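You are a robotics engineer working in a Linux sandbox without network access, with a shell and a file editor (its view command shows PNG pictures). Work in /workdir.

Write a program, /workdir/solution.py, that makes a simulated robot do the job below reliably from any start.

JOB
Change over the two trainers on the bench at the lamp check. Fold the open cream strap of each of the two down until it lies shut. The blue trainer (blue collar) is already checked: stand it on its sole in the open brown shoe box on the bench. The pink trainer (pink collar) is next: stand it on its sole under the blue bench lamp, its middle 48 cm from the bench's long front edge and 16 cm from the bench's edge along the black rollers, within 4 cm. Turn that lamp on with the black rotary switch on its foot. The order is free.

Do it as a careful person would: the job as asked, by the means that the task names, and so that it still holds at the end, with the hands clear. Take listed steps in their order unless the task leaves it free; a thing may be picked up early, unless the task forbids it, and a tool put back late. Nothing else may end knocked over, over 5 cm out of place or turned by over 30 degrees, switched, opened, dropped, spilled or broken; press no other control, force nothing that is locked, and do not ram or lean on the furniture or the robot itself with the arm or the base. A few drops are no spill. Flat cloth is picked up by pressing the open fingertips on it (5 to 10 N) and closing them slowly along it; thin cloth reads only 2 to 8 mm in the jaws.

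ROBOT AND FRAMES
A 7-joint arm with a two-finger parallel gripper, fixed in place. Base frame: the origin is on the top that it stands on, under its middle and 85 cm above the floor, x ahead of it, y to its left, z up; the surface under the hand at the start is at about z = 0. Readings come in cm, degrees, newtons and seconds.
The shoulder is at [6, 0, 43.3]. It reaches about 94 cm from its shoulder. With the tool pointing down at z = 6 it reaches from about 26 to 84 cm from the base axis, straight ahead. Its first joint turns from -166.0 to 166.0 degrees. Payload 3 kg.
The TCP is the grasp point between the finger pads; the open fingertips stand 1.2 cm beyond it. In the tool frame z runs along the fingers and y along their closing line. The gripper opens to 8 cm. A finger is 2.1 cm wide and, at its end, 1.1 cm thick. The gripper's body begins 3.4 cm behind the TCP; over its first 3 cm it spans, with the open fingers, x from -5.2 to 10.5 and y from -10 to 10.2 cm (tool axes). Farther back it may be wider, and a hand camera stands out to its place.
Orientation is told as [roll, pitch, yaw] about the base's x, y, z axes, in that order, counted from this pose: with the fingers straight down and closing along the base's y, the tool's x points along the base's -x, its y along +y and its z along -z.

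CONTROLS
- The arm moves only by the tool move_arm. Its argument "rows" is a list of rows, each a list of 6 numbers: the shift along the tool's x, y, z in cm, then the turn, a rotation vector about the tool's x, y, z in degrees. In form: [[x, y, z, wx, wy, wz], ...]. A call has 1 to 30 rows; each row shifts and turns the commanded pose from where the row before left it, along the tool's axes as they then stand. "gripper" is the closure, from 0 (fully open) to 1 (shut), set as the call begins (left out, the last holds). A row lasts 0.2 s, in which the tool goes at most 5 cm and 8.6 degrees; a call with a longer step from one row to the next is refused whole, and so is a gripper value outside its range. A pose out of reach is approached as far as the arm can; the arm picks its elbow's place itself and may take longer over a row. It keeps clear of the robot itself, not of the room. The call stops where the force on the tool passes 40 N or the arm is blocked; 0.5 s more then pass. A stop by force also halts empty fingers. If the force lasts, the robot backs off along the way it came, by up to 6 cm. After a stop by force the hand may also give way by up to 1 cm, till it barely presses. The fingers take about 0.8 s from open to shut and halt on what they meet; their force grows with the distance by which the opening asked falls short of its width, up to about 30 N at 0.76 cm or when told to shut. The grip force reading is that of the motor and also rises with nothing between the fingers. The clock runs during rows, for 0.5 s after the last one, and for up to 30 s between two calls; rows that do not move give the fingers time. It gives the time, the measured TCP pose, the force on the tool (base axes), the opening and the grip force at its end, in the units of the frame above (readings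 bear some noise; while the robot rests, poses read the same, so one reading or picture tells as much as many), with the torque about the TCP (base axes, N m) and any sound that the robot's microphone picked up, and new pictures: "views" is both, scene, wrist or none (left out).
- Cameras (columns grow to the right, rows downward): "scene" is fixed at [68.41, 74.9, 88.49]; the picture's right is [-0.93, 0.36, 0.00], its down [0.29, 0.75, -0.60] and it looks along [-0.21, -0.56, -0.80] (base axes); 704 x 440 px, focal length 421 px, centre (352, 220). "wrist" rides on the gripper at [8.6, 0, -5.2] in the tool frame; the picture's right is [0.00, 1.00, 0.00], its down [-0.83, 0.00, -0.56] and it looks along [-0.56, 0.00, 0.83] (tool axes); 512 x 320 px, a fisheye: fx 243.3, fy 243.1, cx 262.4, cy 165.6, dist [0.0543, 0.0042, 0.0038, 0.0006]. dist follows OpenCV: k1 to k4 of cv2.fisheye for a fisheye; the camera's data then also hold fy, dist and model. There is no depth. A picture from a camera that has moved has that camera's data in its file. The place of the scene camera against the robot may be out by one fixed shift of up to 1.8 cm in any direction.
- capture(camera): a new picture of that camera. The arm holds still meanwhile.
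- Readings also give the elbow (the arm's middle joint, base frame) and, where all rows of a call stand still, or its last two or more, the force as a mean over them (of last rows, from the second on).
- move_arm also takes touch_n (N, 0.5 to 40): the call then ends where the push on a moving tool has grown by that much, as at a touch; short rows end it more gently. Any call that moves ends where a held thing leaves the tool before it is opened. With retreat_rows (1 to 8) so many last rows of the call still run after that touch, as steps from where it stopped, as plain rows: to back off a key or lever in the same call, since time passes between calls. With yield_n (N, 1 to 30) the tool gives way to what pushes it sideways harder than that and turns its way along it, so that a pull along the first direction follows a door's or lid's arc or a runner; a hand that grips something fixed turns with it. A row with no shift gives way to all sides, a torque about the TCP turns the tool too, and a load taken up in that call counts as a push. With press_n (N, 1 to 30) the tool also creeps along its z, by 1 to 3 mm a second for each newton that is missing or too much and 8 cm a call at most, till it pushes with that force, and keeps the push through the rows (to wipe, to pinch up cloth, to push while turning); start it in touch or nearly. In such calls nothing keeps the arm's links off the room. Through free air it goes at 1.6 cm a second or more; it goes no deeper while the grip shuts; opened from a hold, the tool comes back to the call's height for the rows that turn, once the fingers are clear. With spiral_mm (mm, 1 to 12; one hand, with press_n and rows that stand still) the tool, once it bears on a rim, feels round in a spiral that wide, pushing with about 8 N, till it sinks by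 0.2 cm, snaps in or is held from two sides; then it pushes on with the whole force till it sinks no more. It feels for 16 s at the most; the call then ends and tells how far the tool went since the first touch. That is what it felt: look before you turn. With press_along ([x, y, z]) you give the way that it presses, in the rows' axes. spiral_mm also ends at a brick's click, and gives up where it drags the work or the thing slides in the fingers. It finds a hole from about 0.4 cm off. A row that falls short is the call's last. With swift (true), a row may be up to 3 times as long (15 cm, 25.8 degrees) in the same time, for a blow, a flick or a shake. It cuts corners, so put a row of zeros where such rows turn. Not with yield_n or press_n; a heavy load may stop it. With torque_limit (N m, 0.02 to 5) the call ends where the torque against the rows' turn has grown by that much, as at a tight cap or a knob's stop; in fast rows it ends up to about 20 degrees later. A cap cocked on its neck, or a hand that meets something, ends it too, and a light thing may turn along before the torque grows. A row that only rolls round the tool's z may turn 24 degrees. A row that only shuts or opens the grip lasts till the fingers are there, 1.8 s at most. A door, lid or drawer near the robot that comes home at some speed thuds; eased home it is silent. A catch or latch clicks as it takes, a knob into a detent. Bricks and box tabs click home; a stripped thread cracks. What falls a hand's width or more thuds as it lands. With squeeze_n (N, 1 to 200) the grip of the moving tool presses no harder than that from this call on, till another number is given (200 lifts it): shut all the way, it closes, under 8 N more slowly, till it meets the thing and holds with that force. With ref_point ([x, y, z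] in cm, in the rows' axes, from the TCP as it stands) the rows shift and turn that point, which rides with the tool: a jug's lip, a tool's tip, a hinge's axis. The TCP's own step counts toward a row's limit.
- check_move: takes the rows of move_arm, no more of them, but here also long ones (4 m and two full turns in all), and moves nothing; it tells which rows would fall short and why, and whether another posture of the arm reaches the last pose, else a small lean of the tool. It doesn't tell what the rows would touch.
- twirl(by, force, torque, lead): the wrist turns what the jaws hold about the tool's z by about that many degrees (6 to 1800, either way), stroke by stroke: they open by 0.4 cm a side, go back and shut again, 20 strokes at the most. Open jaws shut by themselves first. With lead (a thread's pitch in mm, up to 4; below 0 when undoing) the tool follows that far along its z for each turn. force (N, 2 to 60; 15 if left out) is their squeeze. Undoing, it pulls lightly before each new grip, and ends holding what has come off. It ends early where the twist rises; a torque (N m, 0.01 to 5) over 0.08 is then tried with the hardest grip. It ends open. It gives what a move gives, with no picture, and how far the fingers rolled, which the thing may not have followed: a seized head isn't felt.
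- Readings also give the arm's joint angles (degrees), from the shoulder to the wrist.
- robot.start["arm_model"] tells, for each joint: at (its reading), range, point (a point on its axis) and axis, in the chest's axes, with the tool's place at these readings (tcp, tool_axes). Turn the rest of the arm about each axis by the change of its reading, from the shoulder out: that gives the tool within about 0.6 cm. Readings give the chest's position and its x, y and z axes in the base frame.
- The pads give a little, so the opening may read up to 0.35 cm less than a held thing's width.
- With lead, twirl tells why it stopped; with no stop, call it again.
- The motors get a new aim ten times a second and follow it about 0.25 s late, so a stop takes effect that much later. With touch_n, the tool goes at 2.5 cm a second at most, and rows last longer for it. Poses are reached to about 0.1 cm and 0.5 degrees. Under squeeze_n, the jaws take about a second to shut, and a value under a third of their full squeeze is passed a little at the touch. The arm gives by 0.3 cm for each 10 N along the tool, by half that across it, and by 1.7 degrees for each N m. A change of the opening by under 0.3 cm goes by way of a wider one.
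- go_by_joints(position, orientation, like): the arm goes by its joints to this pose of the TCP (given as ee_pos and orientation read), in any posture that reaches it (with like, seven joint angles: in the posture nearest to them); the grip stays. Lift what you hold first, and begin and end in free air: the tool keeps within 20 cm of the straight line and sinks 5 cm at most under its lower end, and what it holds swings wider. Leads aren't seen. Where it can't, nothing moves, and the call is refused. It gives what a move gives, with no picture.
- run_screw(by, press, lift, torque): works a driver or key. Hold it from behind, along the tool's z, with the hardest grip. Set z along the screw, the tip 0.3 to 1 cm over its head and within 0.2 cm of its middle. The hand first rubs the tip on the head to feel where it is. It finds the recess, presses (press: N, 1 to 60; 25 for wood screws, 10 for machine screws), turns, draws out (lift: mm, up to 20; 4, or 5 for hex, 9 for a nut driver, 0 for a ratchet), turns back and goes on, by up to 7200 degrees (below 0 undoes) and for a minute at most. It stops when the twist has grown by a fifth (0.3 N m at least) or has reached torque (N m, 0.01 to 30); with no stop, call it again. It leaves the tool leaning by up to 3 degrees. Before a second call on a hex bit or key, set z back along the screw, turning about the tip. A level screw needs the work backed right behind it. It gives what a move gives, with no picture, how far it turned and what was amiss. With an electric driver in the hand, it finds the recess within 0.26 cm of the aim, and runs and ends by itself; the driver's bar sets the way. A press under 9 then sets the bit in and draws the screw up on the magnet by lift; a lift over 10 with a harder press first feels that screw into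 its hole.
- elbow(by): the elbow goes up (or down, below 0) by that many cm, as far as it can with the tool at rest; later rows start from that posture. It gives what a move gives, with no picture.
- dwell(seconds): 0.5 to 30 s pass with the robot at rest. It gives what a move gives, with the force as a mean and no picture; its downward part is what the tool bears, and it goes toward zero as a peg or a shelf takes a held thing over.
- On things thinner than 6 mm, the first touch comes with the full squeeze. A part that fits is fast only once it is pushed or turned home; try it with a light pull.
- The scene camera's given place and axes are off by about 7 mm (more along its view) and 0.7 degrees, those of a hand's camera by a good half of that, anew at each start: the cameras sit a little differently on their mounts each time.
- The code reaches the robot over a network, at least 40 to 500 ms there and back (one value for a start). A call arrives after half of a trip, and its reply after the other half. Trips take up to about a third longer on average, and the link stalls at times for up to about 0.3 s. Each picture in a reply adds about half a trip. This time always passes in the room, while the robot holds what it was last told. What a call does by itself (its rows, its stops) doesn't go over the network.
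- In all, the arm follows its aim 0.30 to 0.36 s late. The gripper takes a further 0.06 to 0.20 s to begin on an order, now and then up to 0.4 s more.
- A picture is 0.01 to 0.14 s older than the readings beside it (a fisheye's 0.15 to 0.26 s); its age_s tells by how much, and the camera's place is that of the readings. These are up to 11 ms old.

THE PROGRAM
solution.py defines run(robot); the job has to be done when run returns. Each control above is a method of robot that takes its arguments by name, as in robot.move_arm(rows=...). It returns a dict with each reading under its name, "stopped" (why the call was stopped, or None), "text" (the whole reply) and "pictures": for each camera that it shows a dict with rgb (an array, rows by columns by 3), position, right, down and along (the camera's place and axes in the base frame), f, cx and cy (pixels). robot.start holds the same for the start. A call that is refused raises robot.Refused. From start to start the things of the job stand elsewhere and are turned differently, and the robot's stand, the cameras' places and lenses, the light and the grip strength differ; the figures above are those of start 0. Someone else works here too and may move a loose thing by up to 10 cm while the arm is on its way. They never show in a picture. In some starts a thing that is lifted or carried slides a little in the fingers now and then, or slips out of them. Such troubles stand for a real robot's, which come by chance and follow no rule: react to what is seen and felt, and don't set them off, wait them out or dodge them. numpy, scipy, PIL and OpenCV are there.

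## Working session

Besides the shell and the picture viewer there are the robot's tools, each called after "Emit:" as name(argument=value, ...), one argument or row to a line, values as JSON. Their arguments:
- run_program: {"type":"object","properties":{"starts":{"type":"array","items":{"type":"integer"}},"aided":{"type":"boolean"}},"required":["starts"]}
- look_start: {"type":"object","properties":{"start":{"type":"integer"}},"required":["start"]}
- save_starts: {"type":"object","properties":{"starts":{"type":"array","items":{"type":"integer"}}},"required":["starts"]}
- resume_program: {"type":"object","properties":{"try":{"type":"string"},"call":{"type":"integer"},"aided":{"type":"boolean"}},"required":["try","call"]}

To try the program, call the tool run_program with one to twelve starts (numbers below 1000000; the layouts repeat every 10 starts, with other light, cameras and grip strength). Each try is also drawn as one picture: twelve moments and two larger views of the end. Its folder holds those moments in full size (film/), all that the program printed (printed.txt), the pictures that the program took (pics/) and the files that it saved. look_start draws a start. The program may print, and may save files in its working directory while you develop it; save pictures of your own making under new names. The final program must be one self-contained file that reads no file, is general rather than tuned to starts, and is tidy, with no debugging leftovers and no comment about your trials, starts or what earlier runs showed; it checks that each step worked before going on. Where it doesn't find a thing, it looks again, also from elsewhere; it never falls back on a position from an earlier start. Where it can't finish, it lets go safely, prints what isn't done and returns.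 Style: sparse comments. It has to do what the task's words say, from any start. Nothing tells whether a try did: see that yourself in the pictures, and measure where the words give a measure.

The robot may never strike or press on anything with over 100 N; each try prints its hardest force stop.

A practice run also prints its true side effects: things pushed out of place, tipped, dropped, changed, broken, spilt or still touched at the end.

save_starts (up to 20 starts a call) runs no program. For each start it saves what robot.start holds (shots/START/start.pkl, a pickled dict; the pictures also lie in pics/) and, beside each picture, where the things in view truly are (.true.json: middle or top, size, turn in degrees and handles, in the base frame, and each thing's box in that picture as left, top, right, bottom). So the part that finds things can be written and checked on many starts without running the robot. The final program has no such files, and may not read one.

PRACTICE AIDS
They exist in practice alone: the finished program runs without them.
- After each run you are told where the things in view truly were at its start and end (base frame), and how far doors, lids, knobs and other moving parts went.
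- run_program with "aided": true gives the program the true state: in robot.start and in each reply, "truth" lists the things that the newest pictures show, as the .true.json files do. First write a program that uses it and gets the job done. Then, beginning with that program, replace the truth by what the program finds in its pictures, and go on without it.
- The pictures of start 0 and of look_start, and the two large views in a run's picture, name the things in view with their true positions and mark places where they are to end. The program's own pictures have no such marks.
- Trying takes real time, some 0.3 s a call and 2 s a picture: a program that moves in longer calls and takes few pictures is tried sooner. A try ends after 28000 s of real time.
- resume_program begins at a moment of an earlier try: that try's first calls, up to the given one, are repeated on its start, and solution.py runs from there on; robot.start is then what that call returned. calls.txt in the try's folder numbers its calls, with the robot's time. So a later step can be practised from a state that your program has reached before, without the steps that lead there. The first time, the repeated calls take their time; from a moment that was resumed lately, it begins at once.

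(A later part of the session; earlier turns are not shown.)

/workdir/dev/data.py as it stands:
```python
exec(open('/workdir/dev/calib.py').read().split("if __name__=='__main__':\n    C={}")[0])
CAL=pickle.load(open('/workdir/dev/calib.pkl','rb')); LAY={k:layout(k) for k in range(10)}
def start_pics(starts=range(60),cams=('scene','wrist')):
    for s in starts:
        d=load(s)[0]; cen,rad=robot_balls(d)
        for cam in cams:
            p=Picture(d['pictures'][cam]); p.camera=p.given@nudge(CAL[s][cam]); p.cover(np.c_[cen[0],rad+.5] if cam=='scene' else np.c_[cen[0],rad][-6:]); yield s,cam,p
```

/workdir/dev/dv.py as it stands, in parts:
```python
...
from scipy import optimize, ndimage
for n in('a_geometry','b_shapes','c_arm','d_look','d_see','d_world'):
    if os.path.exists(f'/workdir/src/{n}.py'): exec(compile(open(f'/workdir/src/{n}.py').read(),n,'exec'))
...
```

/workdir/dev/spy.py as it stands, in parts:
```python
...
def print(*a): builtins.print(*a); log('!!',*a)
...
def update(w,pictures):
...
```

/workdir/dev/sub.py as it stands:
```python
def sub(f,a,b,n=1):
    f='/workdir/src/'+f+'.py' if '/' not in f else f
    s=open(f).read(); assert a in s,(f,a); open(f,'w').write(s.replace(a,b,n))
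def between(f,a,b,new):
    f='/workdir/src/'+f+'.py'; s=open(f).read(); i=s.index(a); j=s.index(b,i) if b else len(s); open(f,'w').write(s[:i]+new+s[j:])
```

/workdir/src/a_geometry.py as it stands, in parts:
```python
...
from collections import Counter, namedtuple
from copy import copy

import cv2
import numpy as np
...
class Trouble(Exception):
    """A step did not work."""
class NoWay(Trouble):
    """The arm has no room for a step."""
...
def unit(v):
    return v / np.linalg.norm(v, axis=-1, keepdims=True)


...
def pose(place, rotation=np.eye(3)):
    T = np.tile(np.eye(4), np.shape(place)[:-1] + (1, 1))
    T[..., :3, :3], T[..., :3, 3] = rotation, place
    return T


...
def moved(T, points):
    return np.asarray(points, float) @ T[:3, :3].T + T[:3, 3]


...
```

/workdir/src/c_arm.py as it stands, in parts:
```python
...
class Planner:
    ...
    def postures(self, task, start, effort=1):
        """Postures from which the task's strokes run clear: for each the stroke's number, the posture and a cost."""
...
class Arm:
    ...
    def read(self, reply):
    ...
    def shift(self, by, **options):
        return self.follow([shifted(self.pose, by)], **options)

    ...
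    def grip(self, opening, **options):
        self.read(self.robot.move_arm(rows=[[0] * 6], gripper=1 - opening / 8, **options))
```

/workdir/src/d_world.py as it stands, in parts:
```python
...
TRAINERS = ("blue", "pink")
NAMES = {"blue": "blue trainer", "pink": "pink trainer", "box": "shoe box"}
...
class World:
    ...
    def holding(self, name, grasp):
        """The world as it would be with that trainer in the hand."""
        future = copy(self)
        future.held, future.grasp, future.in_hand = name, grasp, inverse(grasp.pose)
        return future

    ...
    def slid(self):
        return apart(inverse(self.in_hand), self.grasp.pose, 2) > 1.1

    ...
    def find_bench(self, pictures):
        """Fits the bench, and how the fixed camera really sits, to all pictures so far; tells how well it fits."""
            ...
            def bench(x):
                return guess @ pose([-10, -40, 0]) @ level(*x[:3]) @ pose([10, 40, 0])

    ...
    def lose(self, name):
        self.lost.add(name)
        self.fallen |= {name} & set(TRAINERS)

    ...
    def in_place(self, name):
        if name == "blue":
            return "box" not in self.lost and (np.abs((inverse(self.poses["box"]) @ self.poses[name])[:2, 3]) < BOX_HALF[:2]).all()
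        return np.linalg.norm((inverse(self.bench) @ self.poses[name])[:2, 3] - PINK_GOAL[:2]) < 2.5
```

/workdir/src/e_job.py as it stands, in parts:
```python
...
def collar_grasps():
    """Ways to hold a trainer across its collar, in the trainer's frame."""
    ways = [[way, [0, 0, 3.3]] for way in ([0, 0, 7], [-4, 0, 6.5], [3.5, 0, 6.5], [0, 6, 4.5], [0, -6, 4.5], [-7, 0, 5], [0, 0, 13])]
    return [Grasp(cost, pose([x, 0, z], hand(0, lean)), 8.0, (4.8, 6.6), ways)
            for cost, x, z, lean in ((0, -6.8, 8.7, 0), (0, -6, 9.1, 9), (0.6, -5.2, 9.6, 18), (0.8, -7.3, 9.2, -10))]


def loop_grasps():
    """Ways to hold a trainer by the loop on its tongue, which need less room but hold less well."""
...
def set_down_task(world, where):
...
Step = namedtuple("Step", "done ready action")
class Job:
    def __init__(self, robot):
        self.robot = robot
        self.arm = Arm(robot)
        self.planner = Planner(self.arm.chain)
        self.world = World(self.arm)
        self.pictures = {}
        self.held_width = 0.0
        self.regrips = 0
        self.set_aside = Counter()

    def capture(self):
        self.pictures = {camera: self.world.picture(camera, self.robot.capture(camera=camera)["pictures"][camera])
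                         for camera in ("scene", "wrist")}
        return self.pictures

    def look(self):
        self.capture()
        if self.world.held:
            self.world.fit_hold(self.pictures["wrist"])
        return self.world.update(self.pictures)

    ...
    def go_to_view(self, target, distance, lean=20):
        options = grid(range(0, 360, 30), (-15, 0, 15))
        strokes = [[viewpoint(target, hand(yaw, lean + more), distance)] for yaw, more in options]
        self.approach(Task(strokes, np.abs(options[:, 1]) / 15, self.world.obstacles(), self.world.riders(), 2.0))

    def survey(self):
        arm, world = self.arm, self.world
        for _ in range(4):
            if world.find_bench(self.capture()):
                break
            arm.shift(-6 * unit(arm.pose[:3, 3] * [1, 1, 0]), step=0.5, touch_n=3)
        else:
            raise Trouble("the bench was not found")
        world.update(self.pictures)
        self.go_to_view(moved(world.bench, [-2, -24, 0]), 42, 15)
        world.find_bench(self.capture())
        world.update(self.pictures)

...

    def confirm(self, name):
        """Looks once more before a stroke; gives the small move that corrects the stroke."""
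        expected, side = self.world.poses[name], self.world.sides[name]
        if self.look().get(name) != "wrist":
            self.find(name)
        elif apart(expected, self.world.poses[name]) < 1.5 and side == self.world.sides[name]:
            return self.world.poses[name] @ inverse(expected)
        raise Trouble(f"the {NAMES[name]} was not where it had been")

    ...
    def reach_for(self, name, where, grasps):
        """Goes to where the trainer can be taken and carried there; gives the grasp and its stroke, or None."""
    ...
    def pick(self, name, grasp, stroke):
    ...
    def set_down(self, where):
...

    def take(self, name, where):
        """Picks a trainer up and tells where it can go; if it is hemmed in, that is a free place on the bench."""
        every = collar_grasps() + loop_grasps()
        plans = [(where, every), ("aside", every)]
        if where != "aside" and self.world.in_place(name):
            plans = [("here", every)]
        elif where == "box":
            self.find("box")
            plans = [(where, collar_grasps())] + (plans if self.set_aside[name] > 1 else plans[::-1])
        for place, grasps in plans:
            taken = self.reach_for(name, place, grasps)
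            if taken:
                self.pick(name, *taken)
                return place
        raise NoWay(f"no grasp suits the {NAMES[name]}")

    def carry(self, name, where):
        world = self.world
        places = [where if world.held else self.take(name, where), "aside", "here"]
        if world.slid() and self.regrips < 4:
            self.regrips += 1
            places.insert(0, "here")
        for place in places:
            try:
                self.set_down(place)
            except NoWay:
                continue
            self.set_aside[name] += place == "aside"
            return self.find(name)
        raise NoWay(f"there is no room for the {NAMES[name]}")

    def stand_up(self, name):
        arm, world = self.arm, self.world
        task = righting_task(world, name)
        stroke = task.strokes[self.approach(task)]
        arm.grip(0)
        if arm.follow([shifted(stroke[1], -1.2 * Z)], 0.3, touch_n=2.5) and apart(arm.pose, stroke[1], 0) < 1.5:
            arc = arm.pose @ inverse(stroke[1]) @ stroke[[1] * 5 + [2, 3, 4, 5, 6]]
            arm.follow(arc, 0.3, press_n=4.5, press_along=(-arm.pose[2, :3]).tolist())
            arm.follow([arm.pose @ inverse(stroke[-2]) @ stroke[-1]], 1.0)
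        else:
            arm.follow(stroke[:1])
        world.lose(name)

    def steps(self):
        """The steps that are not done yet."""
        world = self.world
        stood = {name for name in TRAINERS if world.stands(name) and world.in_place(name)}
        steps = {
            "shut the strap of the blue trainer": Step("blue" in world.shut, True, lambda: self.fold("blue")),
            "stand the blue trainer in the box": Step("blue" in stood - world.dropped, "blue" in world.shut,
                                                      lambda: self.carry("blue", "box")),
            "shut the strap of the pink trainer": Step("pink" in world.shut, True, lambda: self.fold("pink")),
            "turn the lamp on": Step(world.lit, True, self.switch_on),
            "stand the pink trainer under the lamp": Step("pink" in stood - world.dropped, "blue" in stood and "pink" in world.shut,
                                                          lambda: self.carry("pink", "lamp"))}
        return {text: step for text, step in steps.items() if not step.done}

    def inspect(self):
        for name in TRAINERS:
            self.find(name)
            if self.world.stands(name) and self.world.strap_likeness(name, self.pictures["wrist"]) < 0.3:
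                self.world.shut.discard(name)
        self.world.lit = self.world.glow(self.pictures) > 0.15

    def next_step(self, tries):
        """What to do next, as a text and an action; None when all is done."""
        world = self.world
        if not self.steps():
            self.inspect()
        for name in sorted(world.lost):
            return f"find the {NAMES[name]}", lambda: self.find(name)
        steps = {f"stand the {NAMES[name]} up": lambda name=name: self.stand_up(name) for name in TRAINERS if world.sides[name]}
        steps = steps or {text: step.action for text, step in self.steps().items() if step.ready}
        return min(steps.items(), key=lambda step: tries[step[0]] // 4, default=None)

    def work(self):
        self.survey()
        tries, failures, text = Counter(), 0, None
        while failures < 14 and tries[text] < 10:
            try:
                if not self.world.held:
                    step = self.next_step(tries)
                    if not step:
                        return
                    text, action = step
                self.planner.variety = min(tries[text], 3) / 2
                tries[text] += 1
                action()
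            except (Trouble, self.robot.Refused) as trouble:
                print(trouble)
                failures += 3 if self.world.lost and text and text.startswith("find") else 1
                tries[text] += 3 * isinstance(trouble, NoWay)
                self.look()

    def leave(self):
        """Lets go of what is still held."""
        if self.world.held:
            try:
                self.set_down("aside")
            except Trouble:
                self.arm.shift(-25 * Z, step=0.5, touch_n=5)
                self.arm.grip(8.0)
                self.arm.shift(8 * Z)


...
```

```bash
cd /workdir; export OMP_NUM_THREADS=1; python - <<'E'
exec(open('dev/sub.py').read())
between('e_job','    def survey(self):','    def confirm(self','''    def find_bench(self):
        for _ in range(4):
            if self.world.find_bench(self.capture()):
                return self.world.update(self.pictures)
            self.arm.shift(-6 * unit(self.arm.pose[:3, 3] * [1, 1, 0]), step=0.5, touch_n=3)
        raise Trouble("the bench was not found")

    def survey(self):
        self.go_to_view(moved(self.world.bench, [-2, -24, 0]), 42, 15)
        self.world.find_bench(self.capture())
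        self.world.update(self.pictures)
        self.surveyed = True

    def views(self, name):
        """Where to look for a thing, and from how far: where it was last, then all over the bench."""
        for distance in (28, 36):
            if name in self.world.poses:
                yield moved(self.world.poses[name], 7 * Z), distance
        for x, y in ((-12, -18), (-14, -46), (14, -14), (-30, -30)):
            yield moved(self.world.bench, [x, y, 5]), 36

    def find(self, name):
        for target, distance in self.views(name):
            try:
                self.go_to_view(target, distance)
            except NoWay:
                continue
            if self.look().get(name) == "wrist":
                return
            self.world.lose(name)
        raise NoWay(f"the {NAMES[name]} was not found")

''')
between('e_job','    def take(self, name, where):','    def stand_up(self','''    def take(self, name, where):
        """Picks a trainer up; if it is hemmed in, it is to go to a free place on the bench first."""
        world, every = self.world, collar_grasps() + loop_grasps()
        plans = [(where, every), ("aside", every)]
        if where != "aside" and world.in_place(name):
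            plans = [("here", every)]
        elif where == "box":
            self.find("box")
            firm = [grasp for grasp in collar_grasps()
                    if len(self.planner.postures(set_down_task(world.holding(name, grasp), where), self.arm.q)[0])]
            plans = [(where, firm)] + (plans[::-1] if firm and self.set_aside[name] < 2 else plans)
        for self.destination, grasps in plans:
            taken = self.reach_for(name, self.destination, grasps)
            if taken:
                return self.pick(name, *taken)
        raise NoWay(f"no grasp suits the {NAMES[name]}")

    def deliver(self):
        """Stands the held trainer where it is to go; if it has slid far, where it is, for a new grip."""
        name, places = self.world.held, [self.destination, "aside", "here"]
        if self.world.slid() and self.regrips < 4:
            self.regrips += 1
            places.insert(0, "here")
        for place in places:
            try:
                self.set_down(place)
            except NoWay:
                continue
            self.set_aside[name] += place == "aside"
            return self.find(name)
        raise NoWay(f"there is no room for the {NAMES[name]}")

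    def carry(self, name, where):
        self.take(name, where)
        self.deliver()

''')
between('e_job','    def next_step(self','    def leave(self','''    def next_step(self, tries):
        """What to do next, as a text and an action; no text when all is done."""
        world = self.world
        if not self.surveyed:
            return "look over the bench", self.survey
        if not self.steps():
            self.inspect()
        steps = {f"find the {NAMES[name]}": partial(self.find, name) for name in sorted(world.lost)}
        steps = steps or {f"stand the {NAMES[name]} up": partial(self.stand_up, name) for name in TRAINERS if world.sides[name]}
        steps = steps or {text: step.action for text, step in self.steps().items() if step.ready}
        return min(steps.items(), key=lambda step: tries[step[0]] // 4, default=(None, None))

    def work(self):
        self.find_bench()
        tries, text = Counter(), None
        for _ in range(45):
            try:
                text, action = (text, self.deliver) if self.world.held else self.next_step(tries)
                if not text or tries[text] >= 12:
                    return
                self.planner.variety = min(tries[text], 3) / 2
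                tries[text] += 1
                action()
            except (Trouble, self.robot.Refused) as trouble:
                print(trouble)
                tries[text] += 3 * isinstance(trouble, NoWay)
                self.look()

''')
sub('e_job','''        self.held_width = 0.0
''','''        self.surveyed = False
        self.destination = None
        self.held_width = 0.0
''')
between('e_job','        steps = {\n            "shut the strap of the blue','        return {text: step for','''        settled, shut = stood - world.dropped, world.shut
        steps = {
            "shut the strap of the blue trainer": Step("blue" in shut, True, partial(self.fold, "blue")),
            "stand the blue trainer in the box": Step("blue" in settled, "blue" in shut, partial(self.carry, "blue", "box")),
            "shut the strap of the pink trainer": Step("pink" in shut, True, partial(self.fold, "pink")),
            "turn the lamp on": Step(world.lit, True, self.switch_on),
            "stand the pink trainer under the lamp": Step("pink" in settled, "blue" in stood and "pink" in shut,
                                                          partial(self.carry, "pink", "lamp"))}
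''')
sub('a_geometry','from copy import copy\n','from copy import copy\nfrom functools import partial\n')
E
dev/build dev/spy.py; (python dev/mock.py l 0 1 2 3 4 > /tmp/a.txt &  python dev/mock.py l 5 6 7 8 9 > /tmp/b.txt; wait); cat /tmp/a.txt /tmp/b.txt | cut -c1-700
```

```text
0 OK 27s/44 surv 1s/2 fold 3s/2 reac 2s/4 G6/2,-0,1 pick 0s/0 set_>box(19,-8,-3) 1s/5 fold 4s/3 swit 3s/8 reac 6s/3 G6/2,-0,1 pick 0s/0 set_>lamp(-16,-48,-135) 1s/2
1 OK 35s/48 surv 2s/2 fold 3s/2 reac 0s/0 reac 5s/3 G2/2,5,-0 pick 0s/0 set_>aside(-10,-38,-150) 1s/1 NOROUTE reac 3s/4 G6/2,-0,1 pick 0s/0 set_>box(15,-15,-23) 1s/4 fold 3s/4 NOROUTE swit 7s/10 reac 5s/2 G2/2,5,-0 pick 0s/0 set_>lamp(-16,-48,-180) 1s/3
2 OK 25s/75 surv 1s/4 fold 2s/8 NOROUTE NOROUTE NOROUTE NOROUTE NOROUTE reac 4s/13 G6/0,0,1 pick 0s/0 set_>box(18,-16,-28) 0s/12 fold 3s/4 swit 3s/11 reac 6s/3 G6/2,-0,1 pick 0s/0 set_>lamp(-16,-48,-135) 1s/4
3 OK 38s/57 surv 3s/3 NOROUTE reac 8s/6 G6/2,-0,1 pick 0s/0 set_>aside(-10,-34,-90) 1s/7 fold 10s/14 fold 3s/3 reac 3s/2 G6/2,-0,1 pick 0s/0 set_>box(17,-13,-56) 1s/4 fold 4s/2 swit 4s/10 reac 5s/2 G6/2,-0,1 pick 0s/0 set_>lamp(-16,-48,-135) 1s/3
4 OK 35s/55 surv 0s/1 NOROUTE fold 5s/4 reac 0s/0 reac 5s/3 G2/2,7,-0 pick 0s/0 set_>aside(-10,-38,-150) 1s/1 reac 2s/4 G6/2,-0,1 pick 0s/0 set_>box(17,-14,-18) 1s/4 fold 3s/4 swit 3s/10 reac 7s/4 G6/2,-0,1 pick 0s/0 set_>lamp(-16,-48,-150) 1s/4
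5 OK 24s/37 surv 0s/1 fold 1s/2 reac 2s/3 G6/2,-0,1 pick 0s/0 set_>box(19,-9,8) 1s/5 fold 3s/2 swit 4s/9 reac 6s/2 G6/2,-0,1 pick 0s/0 set_>lamp(-16,-48,-135) 0s/1
6 OK 26s/35 surv 0s/1 fold 3s/2 reac 2s/3 G6/0,0,1 pick 0s/0 set_>box(15,-15,-112) 1s/6 fold 3s/3 swit 3s/8 reac 7s/2 G6/2,-0,1 pick 0s/0 set_>lamp(-16,-48,-120) 0s/1
7 OK 31s/58 surv 0s/1 fold 3s/3 reac 0s/0 reac 4s/2 G2/2,5,-0 pick 0s/0 set_>aside(-14,-34,150) 0s/1 reac 2s/3 G6/0,0,1 pick 0s/0 set_>box(17,-10,14) 1s/9 fold 3s/5 swit 3s/12 reac 7s/3 G6/2,-0,1 pick 0s/0 set_>lamp(-16,-48,-120) 1s/3
8 OK 25s/45 surv 2s/2 fold 1s/2 reac 2s/5 G6/0,0,1 pick 0s/0 set_>box(12,-13,-0) 1s/5 fold 3s/2 swit 3s/10 reac 6s/3 G2/3,3,-0 pick 0s/0 set_>lamp(-16,-48,-150) 1s/2
9 OK 32s/62 surv 1s/3 fold 2s/3 reac 0s/0 reac 4s/2 G2/-3,0,-1 pick 0s/0 set_>aside(-14,-30,120) 0s/1 reac 2s/6 G6/-2,0,1 pick 0s/0 set_>box(16,-15,-137) 1s/8 fold 3s/2 swit 4s/11 reac 6s/4 G6/2,-0,1 pick 0s/0 set_>lamp(-16,-48,-120) 1s/4
```

Emit:
run_program(
  starts=[30,43,25,26,27,28],
  aided=true,
)

```text
start 30: the program ran to its end; ended at 214 s after 121 calls; force stops 0; side effects: none; picture: runs/025_start30/film.png
truly, at the start (base frame, cm): hook-and-loop strap middle [46.8, 3.5, 9.6], turned to 110.1 degrees (shut 0.0, open 120.0); left trainer middle [47.3, -3.4, 6.6], turned -172.0 degrees; box top [76.8, 31.6, 0.4], turned 177.0 degrees; hook-and-loop strap middle [41.1, 31.3, 9.6], turned to 110.1 degrees (shut 0.0, open 120.0); left trainer middle [45.2, 25.7, 6.6], turned -139.0 degrees; bench UV spot top [42.0, -10.0, 0.0], turned 180.0 degrees; bench lamp switch middle [42.0, -31.0, 4.3], turned to 0.0 degrees (shut 0.0, open 60.0); lid middle [52.5, -28.0, 14.4], turned 180.0 degrees; lid middle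 [25.0, -41.0, 14.4], turned 180.0 degrees; water bottle middle [52.5, -28.0, 7.4], turned 180.0 degrees; cement bottle middle [25.0, -41.0, 7.4], turned 180.0 degrees; cement cup middle [25.0, -29.0, 2.5], turned 180.0 degrees; scrap tin middle [52.5, -41.5, 3.0], turned 180.0 degrees; cleaner spray bottle middle [11.0, -40.0, 11.2], turned -90.0 degrees; cement crumb middle [54.0, -40.3, 0.9], turned 180.0 degrees; crepe rubber block middle [14.0, -28.5, 1.1], turned -168.0 degrees
truly, at the end (base frame, cm): hook-and-loop strap middle [75.9, 31.5, 9.8], turned to -0.0 degrees (shut 0.0, open 120.0); left trainer middle [76.6, 31.4, 7.0], turned -3.0 degrees; box top [77.5, 31.4, 0.4], turned 177.0 degrees; hook-and-loop strap middle [41.9, -7.5, 9.4], turned to -0.0 degrees (shut 0.0, open 120.0); left trainer middle [41.3, -7.9, 6.6], turned -135.0 degrees; bench lamp switch middle [42.0, -31.0, 4.3], turned to 60.0 degrees (shut 0.0, open 60.0); conveyor speed switch middle [69.1, 14.0, 34.0], turned to 0.0 degrees (shut 0.0, open 60.0); lid middle [52.5, -28.0, 14.4], turned 180.0 degrees; ledge lamp switch middle [69.1, 14.0, 42.5], turned to 60.0 degrees (shut 0.0, open 60.0); water bottle middle [52.5, -28.0, 7.4], turned 180.0 degrees; conveyor roller middle [59.6, -16.9, -1.7], turned to 0.0 degrees (shut 0.0, open 360.0); conveyor stop button middle [76.3, 14.0, 34.0], slid to -0.0 (shut 0.0, open 0.4); conveyor roller middle [64.6, -16.9, -1.7], turned to 0.0 degrees (shut 0.0, open 360.0); glue syringe middle [14.2, -20.1, 1.1], turned -176.0 degrees; cement cup middle [25.0, -29.0, 2.5], turned 180.0 degrees; conveyor roller middle [69.7, -16.9, -1.7], turned to 0.0 degrees (shut 0.0, open 360.0)
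truly, parts that move: hook-and-loop strap turns from 0 (shut) to 120 (open) degrees: 110.1 at the start, 110.1 to 110.1 on the way, 110.1 at the end; hook-and-loop strap turns from 0 (shut) to 120 (open) degrees: 110.1 at the start, 110.1 to 110.1 on the way, 110.1 at the end; bench lamp switch turns from 0 (shut) to 60 (open) degrees: 0 at the start, 0 to 60 on the way, 60 at the end; ledge lamp switch turns from 0 (shut) to 60 (open) degrees: 60 at the start, 60 to 60 on the way, 60 at the end; conveyor speed switch turns from 0 (shut) to 60 (open) degrees: 0 at the start, 0 to 0 on the way, 0 at the end; conveyor stop button slides from 0 (shut) to 4 (open) mm: -0 at the start, -0 to -0 on the way, -0 at the end; outfeed curtain strip turns from 0 (shut) to 80 (open) degrees: -0 at the start, -0 to -0 on the way, -0 at the end; conveyor roller turns from 0 (shut) to 360 (open) degrees: 0 at the start, 0 to 0 on the way, 0 at the end

start 43: the program ran to its end; ended at 253 s after 143 calls; force stops 0; side effects: none; picture: runs/025_start43/film.png
truly, at the start (base frame, cm): hook-and-loop strap middle [40.8, -13.1, 9.6], turned to 110.1 degrees (shut 0.0, open 120.0); left trainer middle [43.2, -6.6, 6.6], turned -16.0 degrees; box top [74.5, 26.9, 0.5], turned -56.0 degrees; hook-and-loop strap middle [40.5, 35.0, 9.6], turned to 110.1 degrees (shut 0.0, open 120.0); left trainer middle [39.9, 28.1, 6.6], turned 180.0 degrees; bench UV spot top [42.0, -10.0, 0.0], turned 180.0 degrees; bench lamp switch middle [42.0, -31.0, 4.3], turned to 0.0 degrees (shut 0.0, open 60.0); lid middle [25.0, -41.0, 14.4], turned 180.0 degrees; lid middle [52.5, -28.0, 14.4], turned 180.0 degrees; cleaner spray bottle trigger middle [11.0, -36.9, 18.0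], turned to -0.0 degrees (shut 0.0, open 20.0); cement cup middle [25.0, -29.0, 2.5], turned 180.0 degrees; cement bottle middle [25.0, -41.0, 7.4], turned 180.0 degrees; water bottle middle [52.5, -28.0, 7.4], turned 180.0 degrees; glue syringe middle [14.2, -20.1, 1.1], turned -176.0 degrees; cleaner spray bottle middle [11.0, -40.0, 11.2], turned -90.0 degrees; crepe rubber block middle [14.0, -28.5, 1.1], turned -168.0 degrees
truly, at the end (base frame, cm): hook-and-loop strap middle [74.0, 27.5, 9.9], turned to -0.0 degrees (shut 0.0, open 120.0); left trainer middle [74.3, 26.8, 7.1], turned -56.0 degrees; hook-and-loop strap middle [42.3, -7.2, 9.4], turned to -0.0 degrees (shut 0.0, open 120.0); left trainer middle [41.7, -7.6, 6.6], turned -135.0 degrees; bench lamp switch middle [42.0, -31.0, 4.3], turned to 60.0 degrees (shut 0.0, open 60.0); conveyor speed switch middle [69.1, 14.0, 34.0], turned to 0.0 degrees (shut 0.0, open 60.0); ledge lamp switch middle [69.1, 14.0, 42.5], turned to 60.0 degrees (shut 0.0, open 60.0); lid middle [52.5, -28.0, 14.4], turned 180.0 degrees; conveyor stop button middle [76.3, 14.0, 34.0], slid to -0.0 (shut 0.0, open 0.4); conveyor roller middle [59.6, -16.9, -1.7], turned to 0.0 degrees (shut 0.0, open 360.0); water bottle middle [52.5, -28.0, 7.4], turned 180.0 degrees; heater switch middle [76.3, 14.0, 42.5], turned to 60.0 degrees (shut 0.0, open 60.0); conveyor roller middle [64.6, -16.9, -1.7], turned to 0.0 degrees (shut 0.0, open 360.0); conveyor roller middle [69.7, -16.9, -1.7], turned to 0.0 degrees (shut 0.0, open 360.0); conveyor start button middle [83.5, 14.0, 34.0], slid to -0.0 (shut 0.0, open 0.4); main switch middle [83.5, 14.0, 42.5], turned to 60.0 degrees (shut 0.0, open 60.0)
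truly, parts that move: hook-and-loop strap turns from 0 (shut) to 120 (open) degrees: 110.1 at the start, 110.1 to 110.1 on the way, 110.1 at the end; hook-and-loop strap turns from 0 (shut) to 120 (open) degrees: 110.1 at the start, 110.1 to 110.1 on the way, 110.1 at the end; bench lamp switch turns from 0 (shut) to 60 (open) degrees: 0 at the start, 0 to 60 on the way, 60 at the end; cleaner spray bottle trigger turns from 0 (shut) to 20 (open) degrees: -0 at the start, -0 to -0 on the way, -0 at the end; ledge lamp switch turns from 0 (shut) to 60 (open) degrees: 60 at the start, 60 to 60 on the way, 60 at the end; conveyor speed switch turns from 0 (shut) to 60 (open) degrees: 0 at the start, 0 to 0 on the way, 0 at the end; heater switch turns from 0 (shut) to 60 (open) degrees: 60 at the start, 60 to 60 on the way, 60 at the end; conveyor stop button slides from 0 (shut) to 4 (open) mm: -0 at the start, -0 to -0 on the way, -0 at the end

start 25: the program ran to its end; ended at 201 s after 117 calls; force stops 0; side effects: none; picture: runs/025_start25/film.png
truly, at the start (base frame, cm): hook-and-loop strap middle [21.1, 30.6, 9.6], turned to 110.1 degrees (shut 0.0, open 120.0); left trainer middle [28.0, 29.9, 6.6], turned -91.0 degrees; box top [32.4, 75.7, 0.4], turned -127.0 degrees; hook-and-loop strap middle [5.1, 45.9, 9.6], turned to 110.1 degrees (shut 0.0, open 120.0); left trainer middle [11.2, 49.2, 6.6], turned -58.0 degrees; bench UV spot top [36.8, 22.6, 0.0], turned -135.0 degrees; bench lamp switch middle [51.6, 7.8, 4.3], turned to 0.0 degrees (shut 0.0, open 60.0); conveyor speed switch middle [38.9, 58.8, 34.0], turned to 0.0 degrees (shut 0.0, open 60.0); lid middle [56.9, 17.3, 14.4], turned -135.0 degrees; conveyor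 roller middle [54.1, 30.2, -1.7], turned to 0.0 degrees (shut 0.0, open 360.0); ledge lamp switch middle [38.9, 58.8, 42.5], turned to 60.0 degrees (shut 0.0, open 60.0); conveyor stop button middle [44.0, 63.9, 34.0], slid to -0.0 (shut 0.0, open 0.4); water bottle middle [56.9, 17.3, 7.4], turned -135.0 degrees; conveyor roller middle [57.7, 33.8, -1.7], turned to 0.0 degrees (shut 0.0, open 360.0); conveyor roller middle [61.2, 37.4, -1.7], turned to 0.0 degrees (shut 0.0, open 360.0); heater switch middle [44.0, 63.9, 42.5], turned to 60.0 degrees (shut 0.0, open 60.0)
truly, at the end (base frame, cm): hook-and-loop strap middle [31.9, 74.8, 9.8], turned to -0.0 degrees (shut 0.0, open 120.0); left trainer middle [32.5, 75.3, 7.0], turned 52.0 degrees; hook-and-loop strap middle [34.8, 24.4, 9.4], turned to -0.0 degrees (shut 0.0, open 120.0); left trainer middle [34.8, 23.7, 6.6], turned -75.0 degrees; bench lamp switch middle [51.6, 7.8, 4.3], turned to 60.0 degrees (shut 0.0, open 60.0); conveyor speed switch middle [38.9, 58.8, 34.0], turned to 0.0 degrees (shut 0.0, open 60.0); ledge lamp switch middle [38.9, 58.8, 42.5], turned to 60.0 degrees (shut 0.0, open 60.0); lid middle [56.9, 17.3, 14.4], turned -135.0 degrees; conveyor stop button middle [44.0, 63.9, 34.0], slid to -0.0 (shut 0.0, open 0.4); conveyor roller middle [54.1, 30.2, -1.7], turned to 0.0 degrees (shut 0.0, open 360.0); water bottle middle [56.9, 17.3, 7.4], turned -135.0 degrees; heater switch middle [44.0, 63.9, 42.5], turned to 60.0 degrees (shut 0.0, open 60.0); conveyor roller middle [57.7, 33.8, -1.7], turned to 0.0 degrees (shut 0.0, open 360.0); conveyor roller middle [61.2, 37.4, -1.7], turned to 0.0 degrees (shut 0.0, open 360.0); conveyor start button middle [49.1, 69.0, 34.0], slid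 to -0.0 (shut 0.0, open 0.4); cement cup middle [38.2, -2.8, 2.5], turned -135.0 degrees
truly, parts that move: hook-and-loop strap turns from 0 (shut) to 120 (open) degrees: 110.1 at the start, 110.1 to 110.1 on the way, 110.1 at the end; hook-and-loop strap turns from 0 (shut) to 120 (open) degrees: 110.1 at the start, 110.1 to 110.1 on the way, 110.1 at the end; bench lamp switch turns from 0 (shut) to 60 (open) degrees: 0 at the start, 0 to 60 on the way, 60 at the end; conveyor speed switch turns from 0 (shut) to 60 (open) degrees: 0 at the start, 0 to 0 on the way, 0 at the end; conveyor roller turns from 0 (shut) to 360 (open) degrees: 0 at the start, 0 to 0 on the way, 0 at the end; ledge lamp switch turns from 0 (shut) to 60 (open) degrees: 60 at the start, 60 to 60 on the way, 60 at the end; conveyor stop button slides from 0 (shut) to 4 (open) mm: -0 at the start, -0 to -0 on the way, -0 at the end; conveyor roller turns from 0 (shut) to 360 (open) degrees: 0 at the start, 0 to 0 on the way, 0 at the end

start 26: the program ran to its end; ended at 200 s after 109 calls; force stops 0; side effects: none; picture: runs/025_start26/film.png
truly, at the start (base frame, cm): hook-and-loop strap middle [23.2, 27.2, 9.6], turned to 110.1 degrees (shut 0.0, open 120.0); left trainer middle [30.1, 27.0, 6.6], turned -87.0 degrees; hook-and-loop strap middle [10.4, 40.2, 9.6], turned to 110.1 degrees (shut 0.0, open 120.0); left trainer middle [10.4, 47.1, 6.6], turned 4.0 degrees; bench lamp switch middle [51.6, 7.8, 4.3], turned to 0.0 degrees (shut 0.0, open 60.0); shoe box middle [33.8, 69.1, 7.6], turned 113.0 degrees
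truly, at the end (base frame, cm): hook-and-loop strap middle [34.3, 69.8, 9.9], turned to -0.0 degrees (shut 0.0, open 120.0); left trainer middle [34.6, 69.2, 7.2], turned -54.0 degrees; hook-and-loop strap middle [35.0, 24.5, 9.4], turned to 0.0 degrees (shut 0.0, open 120.0); left trainer middle [35.1, 23.8, 6.6], turned -74.0 degrees; bench lamp switch middle [51.6, 7.8, 4.3], turned to 60.0 degrees (shut 0.0, open 60.0); conveyor speed switch middle [38.9, 58.8, 34.0], turned to 0.0 degrees (shut 0.0, open 60.0); ledge lamp switch middle [38.9, 58.8, 42.5], turned to 60.0 degrees (shut 0.0, open 60.0); lid middle [56.9, 17.3, 14.4], turned -135.0 degrees; conveyor stop button middle [44.0, 63.9, 34.0], slid to -0.0 (shut 0.0, open 0.4); conveyor roller middle [54.1, 30.2, -1.7], turned to 0.0 degrees (shut 0.0, open 360.0); water bottle middle [56.9, 17.3, 7.4], turned -135.0 degrees; heater switch middle [44.0, 63.9, 42.5], turned to 60.0 degrees (shut 0.0, open 60.0); conveyor roller middle [57.7, 33.8, -1.7], turned to 0.0 degrees (shut 0.0, open 360.0); conveyor roller middle [61.2, 37.3, -1.7], turned to -0.0 degrees (shut 0.0, open 360.0); shoe box middle [33.8, 69.1, 7.6], turned 113.0 degrees; conveyor start button middle [49.1, 69.0, 34.0], slid to -0.0 (shut 0.0, open 0.4)
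truly, parts that move: hook-and-loop strap turns from 0 (shut) to 120 (open) degrees: 110.1 at the start, 110.1 to 110.1 on the way, 110.1 at the end; hook-and-loop strap turns from 0 (shut) to 120 (open) degrees: 110.1 at the start, 0 to 110.1 on the way, -0 at the end; bench lamp switch turns from 0 (shut) to 60 (open) degrees: 0 at the start, 0 to 60 on the way, 60 at the end; conveyor start button slides from 0 (shut) to 4 (open) mm: -0 at the start, -0 to -0 on the way, -0 at the end; main switch turns from 0 (shut) to 60 (open) degrees: 60 at the start, 60 to 60 on the way, 60 at the end; ledge lamp switch turns from 0 (shut) to 60 (open) degrees: 60 at the start, 60 to 60 on the way, 60 at the end; heater switch turns from 0 (shut) to 60 (open) degrees: 60 at the start, 60 to 60 on the way, 60 at the end; conveyor speed switch turns from 0 (shut) to 60 (open) degrees: 0 at the start, 0 to 0 on the way, 0 at the end

start 27: the program ran to its end; ended at 351 s after 208 calls; force stops 0; side effects: none; picture: runs/025_start27/film.png
truly, at the start (base frame, cm): hook-and-loop strap middle [34.1, 35.8, 9.6], turned to 110.1 degrees (shut 0.0, open 120.0); left trainer middle [35.0, 28.9, 6.6], turned -168.0 degrees; box top [31.7, 74.0, 0.4], turned -121.0 degrees; hook-and-loop strap middle [14.5, 38.1, 9.6], turned to 110.1 degrees (shut 0.0, open 120.0); left trainer middle [11.8, 44.4, 6.6], turned 28.0 degrees; bench UV spot top [36.8, 22.6, 0.0], turned -135.0 degrees; bench lamp switch middle [51.6, 7.8, 4.3], turned to 0.0 degrees (shut 0.0, open 60.0); lid middle [56.9, 17.3, 14.4], turned -135.0 degrees; conveyor speed switch middle [38.9, 58.8, 34.0], turned to 0.0 degrees (shut 0.0, open 60.0); ledge lamp switch middle [38.9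, 58.8, 42.5], turned to 60.0 degrees (shut 0.0, open 60.0); water bottle middle [56.9, 17.3, 7.4], turned -135.0 degrees; conveyor stop button middle [44.0, 63.9, 34.0], slid to -0.0 (shut 0.0, open 0.4); heater switch middle [44.0, 63.9, 42.5], turned to 60.0 degrees (shut 0.0, open 60.0); conveyor roller middle [54.1, 30.2, -1.7], turned to 0.0 degrees (shut 0.0, open 360.0); conveyor roller middle [57.7, 33.8, -1.7], turned to 0.0 degrees (shut 0.0, open 360.0); conveyor start button middle [49.1, 69.0, 34.0], slid to -0.0 (shut 0.0, open 0.4)
truly, at the end (base frame, cm): hook-and-loop strap middle [32.1, 72.2, 9.8], turned to -0.0 degrees (shut 0.0, open 120.0); left trainer middle [32.6, 72.6, 7.0], turned 45.0 degrees; hook-and-loop strap middle [34.9, 24.7, 9.4], turned to -0.0 degrees (shut 0.0, open 120.0); left trainer middle [34.9, 24.0, 6.6], turned -75.0 degrees; bench lamp switch middle [51.6, 7.8, 4.3], turned to 59.9 degrees (shut 0.0, open 60.0); conveyor speed switch middle [38.9, 58.8, 34.0], turned to 0.0 degrees (shut 0.0, open 60.0); ledge lamp switch middle [38.9, 58.8, 42.5], turned to 60.0 degrees (shut 0.0, open 60.0); lid middle [56.9, 17.3, 14.4], turned -135.0 degrees; conveyor stop button middle [44.0, 63.9, 34.0], slid to -0.0 (shut 0.0, open 0.4); conveyor roller middle [54.1, 30.2, -1.7], turned to 0.0 degrees (shut 0.0, open 360.0); water bottle middle [56.9, 17.3, 7.4], turned -135.0 degrees; heater switch middle [44.0, 63.9, 42.5], turned to 60.0 degrees (shut 0.0, open 60.0); conveyor roller middle [57.7, 33.8, -1.7], turned to 0.0 degrees (shut 0.0, open 360.0); conveyor roller middle [61.2, 37.3, -1.7], turned to 0.0 degrees (shut 0.0, open 360.0); conveyor start button middle [49.1, 69.0, 34.0], slid to -0.0 (shut 0.0, open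 0.4); cement cup middle [38.2, -2.8, 2.5], turned -135.0 degrees
truly, parts that move: hook-and-loop strap turns from 0 (shut) to 120 (open) degrees: 110.1 at the start, 110.1 to 110.1 on the way, 110.1 at the end; hook-and-loop strap turns from 0 (shut) to 120 (open) degrees: 110.1 at the start, 110.1 to 110.1 on the way, 110.1 at the end; bench lamp switch turns from 0 (shut) to 60 (open) degrees: 0 at the start, 0 to 59.9 on the way, 59.9 at the end; conveyor speed switch turns from 0 (shut) to 60 (open) degrees: 0 at the start, 0 to 0 on the way, 0 at the end; ledge lamp switch turns from 0 (shut) to 60 (open) degrees: 60 at the start, 60 to 60 on the way, 60 at the end; conveyor stop button slides from 0 (shut) to 4 (open) mm: -0 at the start, -0 to -0 on the way, -0 at the end; heater switch turns from 0 (shut) to 60 (open) degrees: 60 at the start, 60 to 60 on the way, 60 at the end; conveyor roller turns from 0 (shut) to 360 (open) degrees: 0 at the start, 0 to 0 on the way, 0 at the end
the blue trainer met something on its way down
the blue trainer met something on its way down
the strap of the pink trainer did not shut

start 28: the program ran to its end; ended at 184 s after 115 calls; force stops 0; side effects: none; picture: runs/025_start28/film.png
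truly, at the start (base frame, cm): hook-and-loop strap middle [26.9, 43.6, 9.6], turned to 110.1 degrees (shut 0.0, open 120.0); left trainer middle [32.3, 39.4, 6.6], turned -123.0 degrees; box top [33.9, 72.1, 0.4], turned -135.0 degrees; hook-and-loop strap middle [11.3, 54.3, 9.6], turned to 110.1 degrees (shut 0.0, open 120.0); left trainer middle [16.0, 59.4, 6.6], turned -37.0 degrees; bench UV spot top [40.3, 26.2, 0.0], turned -135.0 degrees; bench lamp switch middle [55.1, 11.3, 4.3], turned to 0.0 degrees (shut 0.0, open 60.0); conveyor speed switch middle [42.5, 62.3, 34.0], turned to 0.0 degrees (shut 0.0, open 60.0); ledge lamp switch middle [42.5, 62.3, 42.5], turned to 60.0 degrees (shut 0.0, open 60.0); conveyor stop button middle [47.6, 67.4, 34.0], slid to -0.0 (shut 0.0, open 0.4); heater switch middle [47.6, 67.4, 42.5], turned to 60.0 degrees (shut 0.0, open 60.0)
truly, at the end (base frame, cm): hook-and-loop strap middle [33.3, 71.4, 9.8], turned to -0.0 degrees (shut 0.0, open 120.0); left trainer middle [33.9, 71.9, 7.0], turned 46.0 degrees; hook-and-loop strap middle [38.8, 27.9, 9.4], turned to -0.0 degrees (shut 0.0, open 120.0); left trainer middle [38.5, 27.3, 6.6], turned -106.0 degrees; bench lamp switch middle [55.1, 11.3, 4.3], turned to 60.0 degrees (shut 0.0, open 60.0); conveyor speed switch middle [42.5, 62.3, 34.0], turned to 0.0 degrees (shut 0.0, open 60.0); lid middle [60.5, 20.9, 14.4], turned -135.0 degrees; ledge lamp switch middle [42.5, 62.3, 42.5], turned to 60.0 degrees (shut 0.0, open 60.0); conveyor stop button middle [47.6, 67.4, 34.0], slid to -0.0 (shut 0.0, open 0.4); conveyor roller middle [57.6, 33.7, -1.7], turned to 0.0 degrees (shut 0.0, open 360.0); water bottle middle [60.5, 20.9, 7.4], turned -135.0 degrees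; conveyor roller middle [61.2, 37.3, -1.7], turned to 0.0 degrees (shut 0.0, open 360.0); heater switch middle [47.6, 67.4, 42.5], turned to 60.0 degrees (shut 0.0, open 60.0); conveyor roller middle [64.8, 40.9, -1.7], turned to 0.0 degrees (shut 0.0, open 360.0); shoe box middle [34.0, 72.2, 7.5], turned -135.0 degrees; conveyor start button middle [52.6, 72.5, 34.0], slid to -0.0 (shut 0.0, open 0.4)
truly, parts that move: hook-and-loop strap turns from 0 (shut) to 120 (open) degrees: 110.1 at the start, 110.1 to 110.1 on the way, 110.1 at the end; hook-and-loop strap turns from 0 (shut) to 120 (open) degrees: 110.1 at the start, 110.1 to 110.1 on the way, 110.1 at the end; bench lamp switch turns from 0 (shut) to 60 (open) degrees: 0 at the start, 0 to 60 on the way, 60 at the end; conveyor speed switch turns from 0 (shut) to 60 (open) degrees: 0 at the start, 0 to 0 on the way, 0 at the end; ledge lamp switch turns from 0 (shut) to 60 (open) degrees: 60 at the start, 60 to 60 on the way, 60 at the end; conveyor stop button slides from 0 (shut) to 4 (open) mm: -0 at the start, -0 to -0 on the way, -0 at the end; heater switch turns from 0 (shut) to 60 (open) degrees: 60 at the start, 60 to 60 on the way, 60 at the end; conveyor start button slides from 0 (shut) to 4 (open) mm: -0 at the start, -0 to -0 on the way, -0 at the end
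the arm was stopped on its way
the arm was stopped on its way
```

View /workdir/runs/025_start30/film.png

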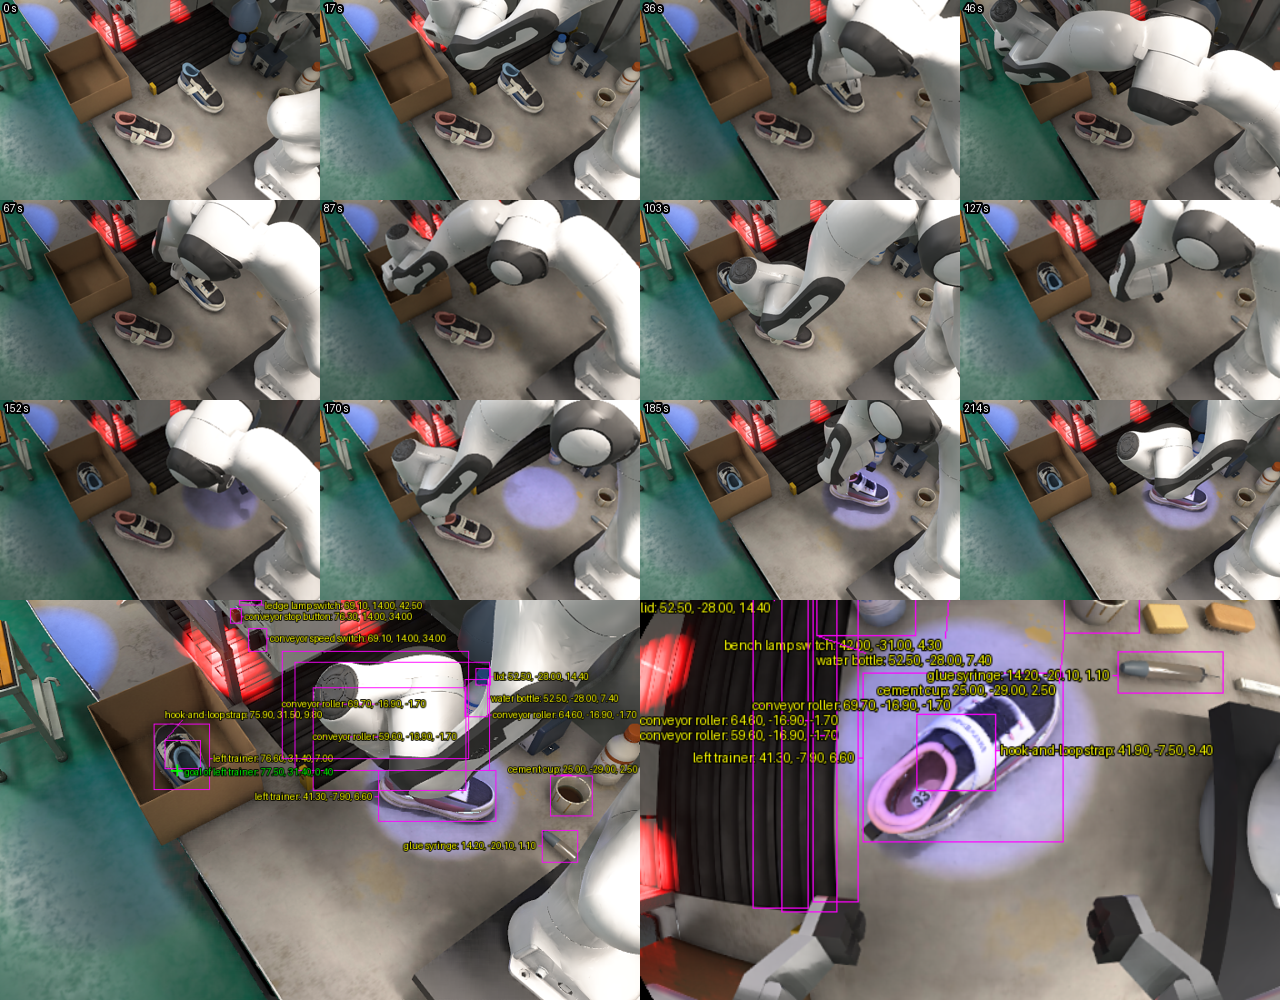

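```bash
cd /workdir; dev/lg 025_start28 200 | head -60; ls start0/pics; cat start0/pics/000_scene.json | head -c 1500
```

```text
  look | blue wrist [-11.8 -35.3   0. ] -169 t0 s0.64 E0.5/-1/t0 | pink wrist [-9.4 -9.5 -0. ] -82 t0 s0.61 E0.3/-0/t0 | box wrist [ 12.4 -13.   -0. ] 1 t0 s0.45 E0.3/1/t0
SURVEY
   3 4.8 go_b n0 [ -8.9 -22.2  33.8] F[-0.5, 0.0, 0.4] w7.99  
  look | blue wrist [-11.8 -35.2   0. ] -169 t0 s0.65 E0.4/-1/t0 | pink wrist [-9.3 -9.4 -0. ] -82 t0 s0.68 E0.3/-0/t0 | box wrist [ 12.4 -13.1  -0. ] 0 t0 s0.53 E0.5/0/t0
FOLD blue
   6 8.6 go_b n0 [ -9.7 -26.4  27.6] F[-0.4, 0.6, 0.3] w7.99  
   7 10.5 go_b n0 [-11.3 -30.4  21.9] F[0.1, -0.8, 0.5] w7.99  
  look | blue wrist [-11.9 -35.    0. ] -169 t0 s0.73 E0.2/-1/t0 | pink wrist [-9.3 -9.  -0. ] -84 t0 s0.63 E0.3/-2/t0 | box wrist [ 12.3 -12.8  -0. ] 0 t0 s0.33 E0.3/-0/t0
   10 12.5 move n3 [-14.  -23.9  16.5] F[0.3, 0.4, -1.0] w0.0  
   11 15.6 move n12 [-14.1 -24.1  10.6] F[0.2, 0.1, 0.8] w0.0  
   12 22.4 move n30 [-13.7 -35.8  12.6] F[-0.2, -0.5, 0.2] w0.0  
   13 23.9 move n4 [-12.6 -37.   11.8] F[-0.4, -0.4, -0.2] w0.0 click 
   14 25.7 move n5 [-11.3 -30.2  21.8] F[-0.1, 0.2, -0.7] w0.0  
  look | blue wrist [-11.8 -35.3   0. ] -170 t0 s0.66 E0.3/-1/t0 | pink wrist [-9.4 -9.1 -0. ] -84 t0 s0.37 E0.2/-2/t0 | box scene [ 12.3 -12.8  -0. ] 0 t0 s0.34 E0.3/-0/t0
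FIND box
   17 30.1 go_b n0 [ -3.6 -17.   28.7] F[-0.6, 0.8, -0.5] w0.0  
   18 31.4 go_b n0 [ -5.1 -11.6  28.5] F[0.9, 0.8, -0.3] w0.0  
   19 33.3 go_b n0 [  7.3 -11.5  27.2] F[-0.2, 0.2, -0.3] w0.0  
  look | blue wrist [-12.2 -35.4   0. ] -169 t0 s0.57 E0.4/-0/t0 | pink scene [-9.4 -9.1 -0. ] -84 t0 s0.45 E0.2/-2/t0 | box wrist [ 12.1 -12.8   0. ] -0 t0 s0.41 E0.1/-0/t0
REACH_FOR blue box
   22 39.0 go_b n0 [ -5.2 -11.6  28.5] F[0.1, 0.1, -0.3] w0.0  
   23 40.9 go_b n0 [ -4.2 -22.6  21.5] F[-0.4, 0.4, 0.0] w0.0  
   24 42.8 go_b n0 [ -5.5 -34.1  15.7] F[-0.4, 0.2, -0.4] w0.0  
  look | blue wrist [-12.1 -35.3   0. ] -169 t0 s0.64 E0.3/-1/t0 | pink wrist [-9.6 -9.1 -0. ] -85 t0 s0.63 E0.1/-4/t0 | box scene [ 12.1 -12.8   0. ] -0 t0 s0.32 E0.1/-0/t0
  grasp (array([-6.8,  0. ,  8.7]), array([ 0.,  0., -1.]), (4.8, 6.6)) cpu3
PICK blue
   27 44.9 move n1 [ -5.5 -34.1  15.7] F[-0.2, 0.2, 0.8] w7.95  
   28 48.6 move n15 [ -5.3 -34.    8.7] F[0.0, -0.3, -0.6] w7.95  
   29 50.6 move n1 [ -5.3 -34.    8.7] F[0.3, 0.0, -0.6] w5.64  
   30 52.2 move n4 [ -5.5 -34.   10.2] F[0.8, 0.6, -1.3] w5.64  
  look | blue HELD [-12.2 -35.2   1.6] -170 t1 E0.4/0/t0 | pink wrist [-9.7 -8.9 -0. ] -86 t0 s0.47 E0.3/-4/t0 | box scene [ 12.1 -12.8   0. ] -0 t0 s0.32 E0.1/-0/t0
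SET_DOWN box
   33 54.7 go_b n0 [ -5.9 -33.8  14.1] F[0.4, 0.7, -2.5] w5.64  
   34 56.3 go_b n0 [ -6.9 -33.2  18.1] F[-0.1, 0.5, -1.5] w5.64  
   35 58.2 go_b n0 [-20.2 -10.1  26.5] F[0.2, 0.0, -2.2] w5.64  
   36 59.9 go_b n0 [-7.  -9.4 26.8] F[0.3, -0.6, -3.0] w5.64  
   37 61.6 go_b n0 [  5.2 -13.   25.8] F[0.2, 0.4, -1.4] w5.64  
  look | blue HELD [ 12.  -13.   17.2] -1 t2 E0.4/-1/t1 | pink scene [-9.7 -8.9 -0. ] -86 t0 s0.31 E0.3/-4/t0 | box wrist [ 12.1 -12.8   0. ] 1 t0 s0.33 E0.1/0/t0
   40 63.1 move n1 [  4.9 -12.8  25.8] F[0.0, 0.1, -2.0] w5.64  
   41 69.8 move n30 [  5.  -13.   11.2] F[-0.1, 0.3, -1.7] w5.64  
   42 71.7 move n8 [  5.1 -12.9   9.1] F[0.4, 0.6, -1.8] w5.64  s 6: touch 
   43 73.0 move n1 [  5.1 -12.9   9.1] F[-0.7, 0.1, 0.4] w7.98  
   44 76.2 move n12 [  5.  -12.9  25.6] F[0.2, 0.0, -0.2] w7.98  
FIND blue
   45 78.0 go_b n0 [  7.1 -11.5  27.2] F[-0.4, 0.4, -0.3] w7.98  
  look | blue wrist [ 12. -13.   0.] 0 t0 s0.71 E0.4/-1/t0 | pink wrist [-9.8 -9.2 -0. ] -83 t0 s0.46 E0.2/-1/t0 | box wrist [ 12.1 -12.8   0. ] 0 t0 s0.39
FOLD pink
   48 81.3 go_b n0 [-14.5  -8.3  21.9] F[0.0, 0.4, 1.3] w7.98  
  look | blue scene [ 12. -13.   0.] 0 t0 s0.34 E0.4/-1/t0 | pink wrist [-9.3 -9.2 -0. ] -83 t0 s0.71 E0.3/-1/t0 | box scene [ 12.1 -12.8   0. ] 0 t0 s0.30 E0.1/0/t0
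   51 83.2 move n3 [-20.4 -10.7  16.6] F[0.6, -0.3, 0.5] w0.0  
   52 86.3 move n12 [-20.6 -10.2  10.7] F[-0.1, -0.9, 0.1] w0.0  
   53 93.1 move n30 [ -8.6 -10.9  12.4] F[-0.3, -0.8, 1.0] w0.0  
   54 94.6 move n4 [-7.3 -9.9 11.8] F[1.1, -3.3, 4.4] w0.0 click 
   55 96.4 move n5 [-14.1  -8.1  21.7] F[0.2, 0.0, -0.3] w0.0  
  look | blue scene [ 12. -13.   0.] 0 t0 s0.35 E0.4/-1/t0 | pink wrist [-8.7 -9.  -0. ] -82 t0 s0.65 E0.3/-1/t0 | box scene [ 12.1 -12.8   0. ] 0 t0 s0.31 E0.1/0/t0
SWITCH_ON
   58 98.7 move n1 [-14.1  -8.1  21.7] F[0.2, -0.9, -0.5] w7.99  
   59 102.1 go_b n0 [-18.7  -6.3  28. ] F[-0.9, 0.2, -0.3] w7.99  
   60 104.2 go_b n0 [-17.2 -24.5  12.5] F[-0.5, 1.1, 0.5] w7.99  
   61 105.8 go_b n0 [-15.4 -34.2   6.1] F[0.0, -0.2, -0.4] w7.99  
000_scene.json
000_scene.png
000_wrist.json
000_wrist.png
{"position": [68.41, 74.9, 88.49], "right": [-0.9326, 0.361, 0.0], "down": [0.2901, 0.7495, -0.5951], "along": [-0.2148, -0.555, -0.8037], "f": 421.3, "cx": 352.0, "cy": 220.0, "age_s": 0.03}
```

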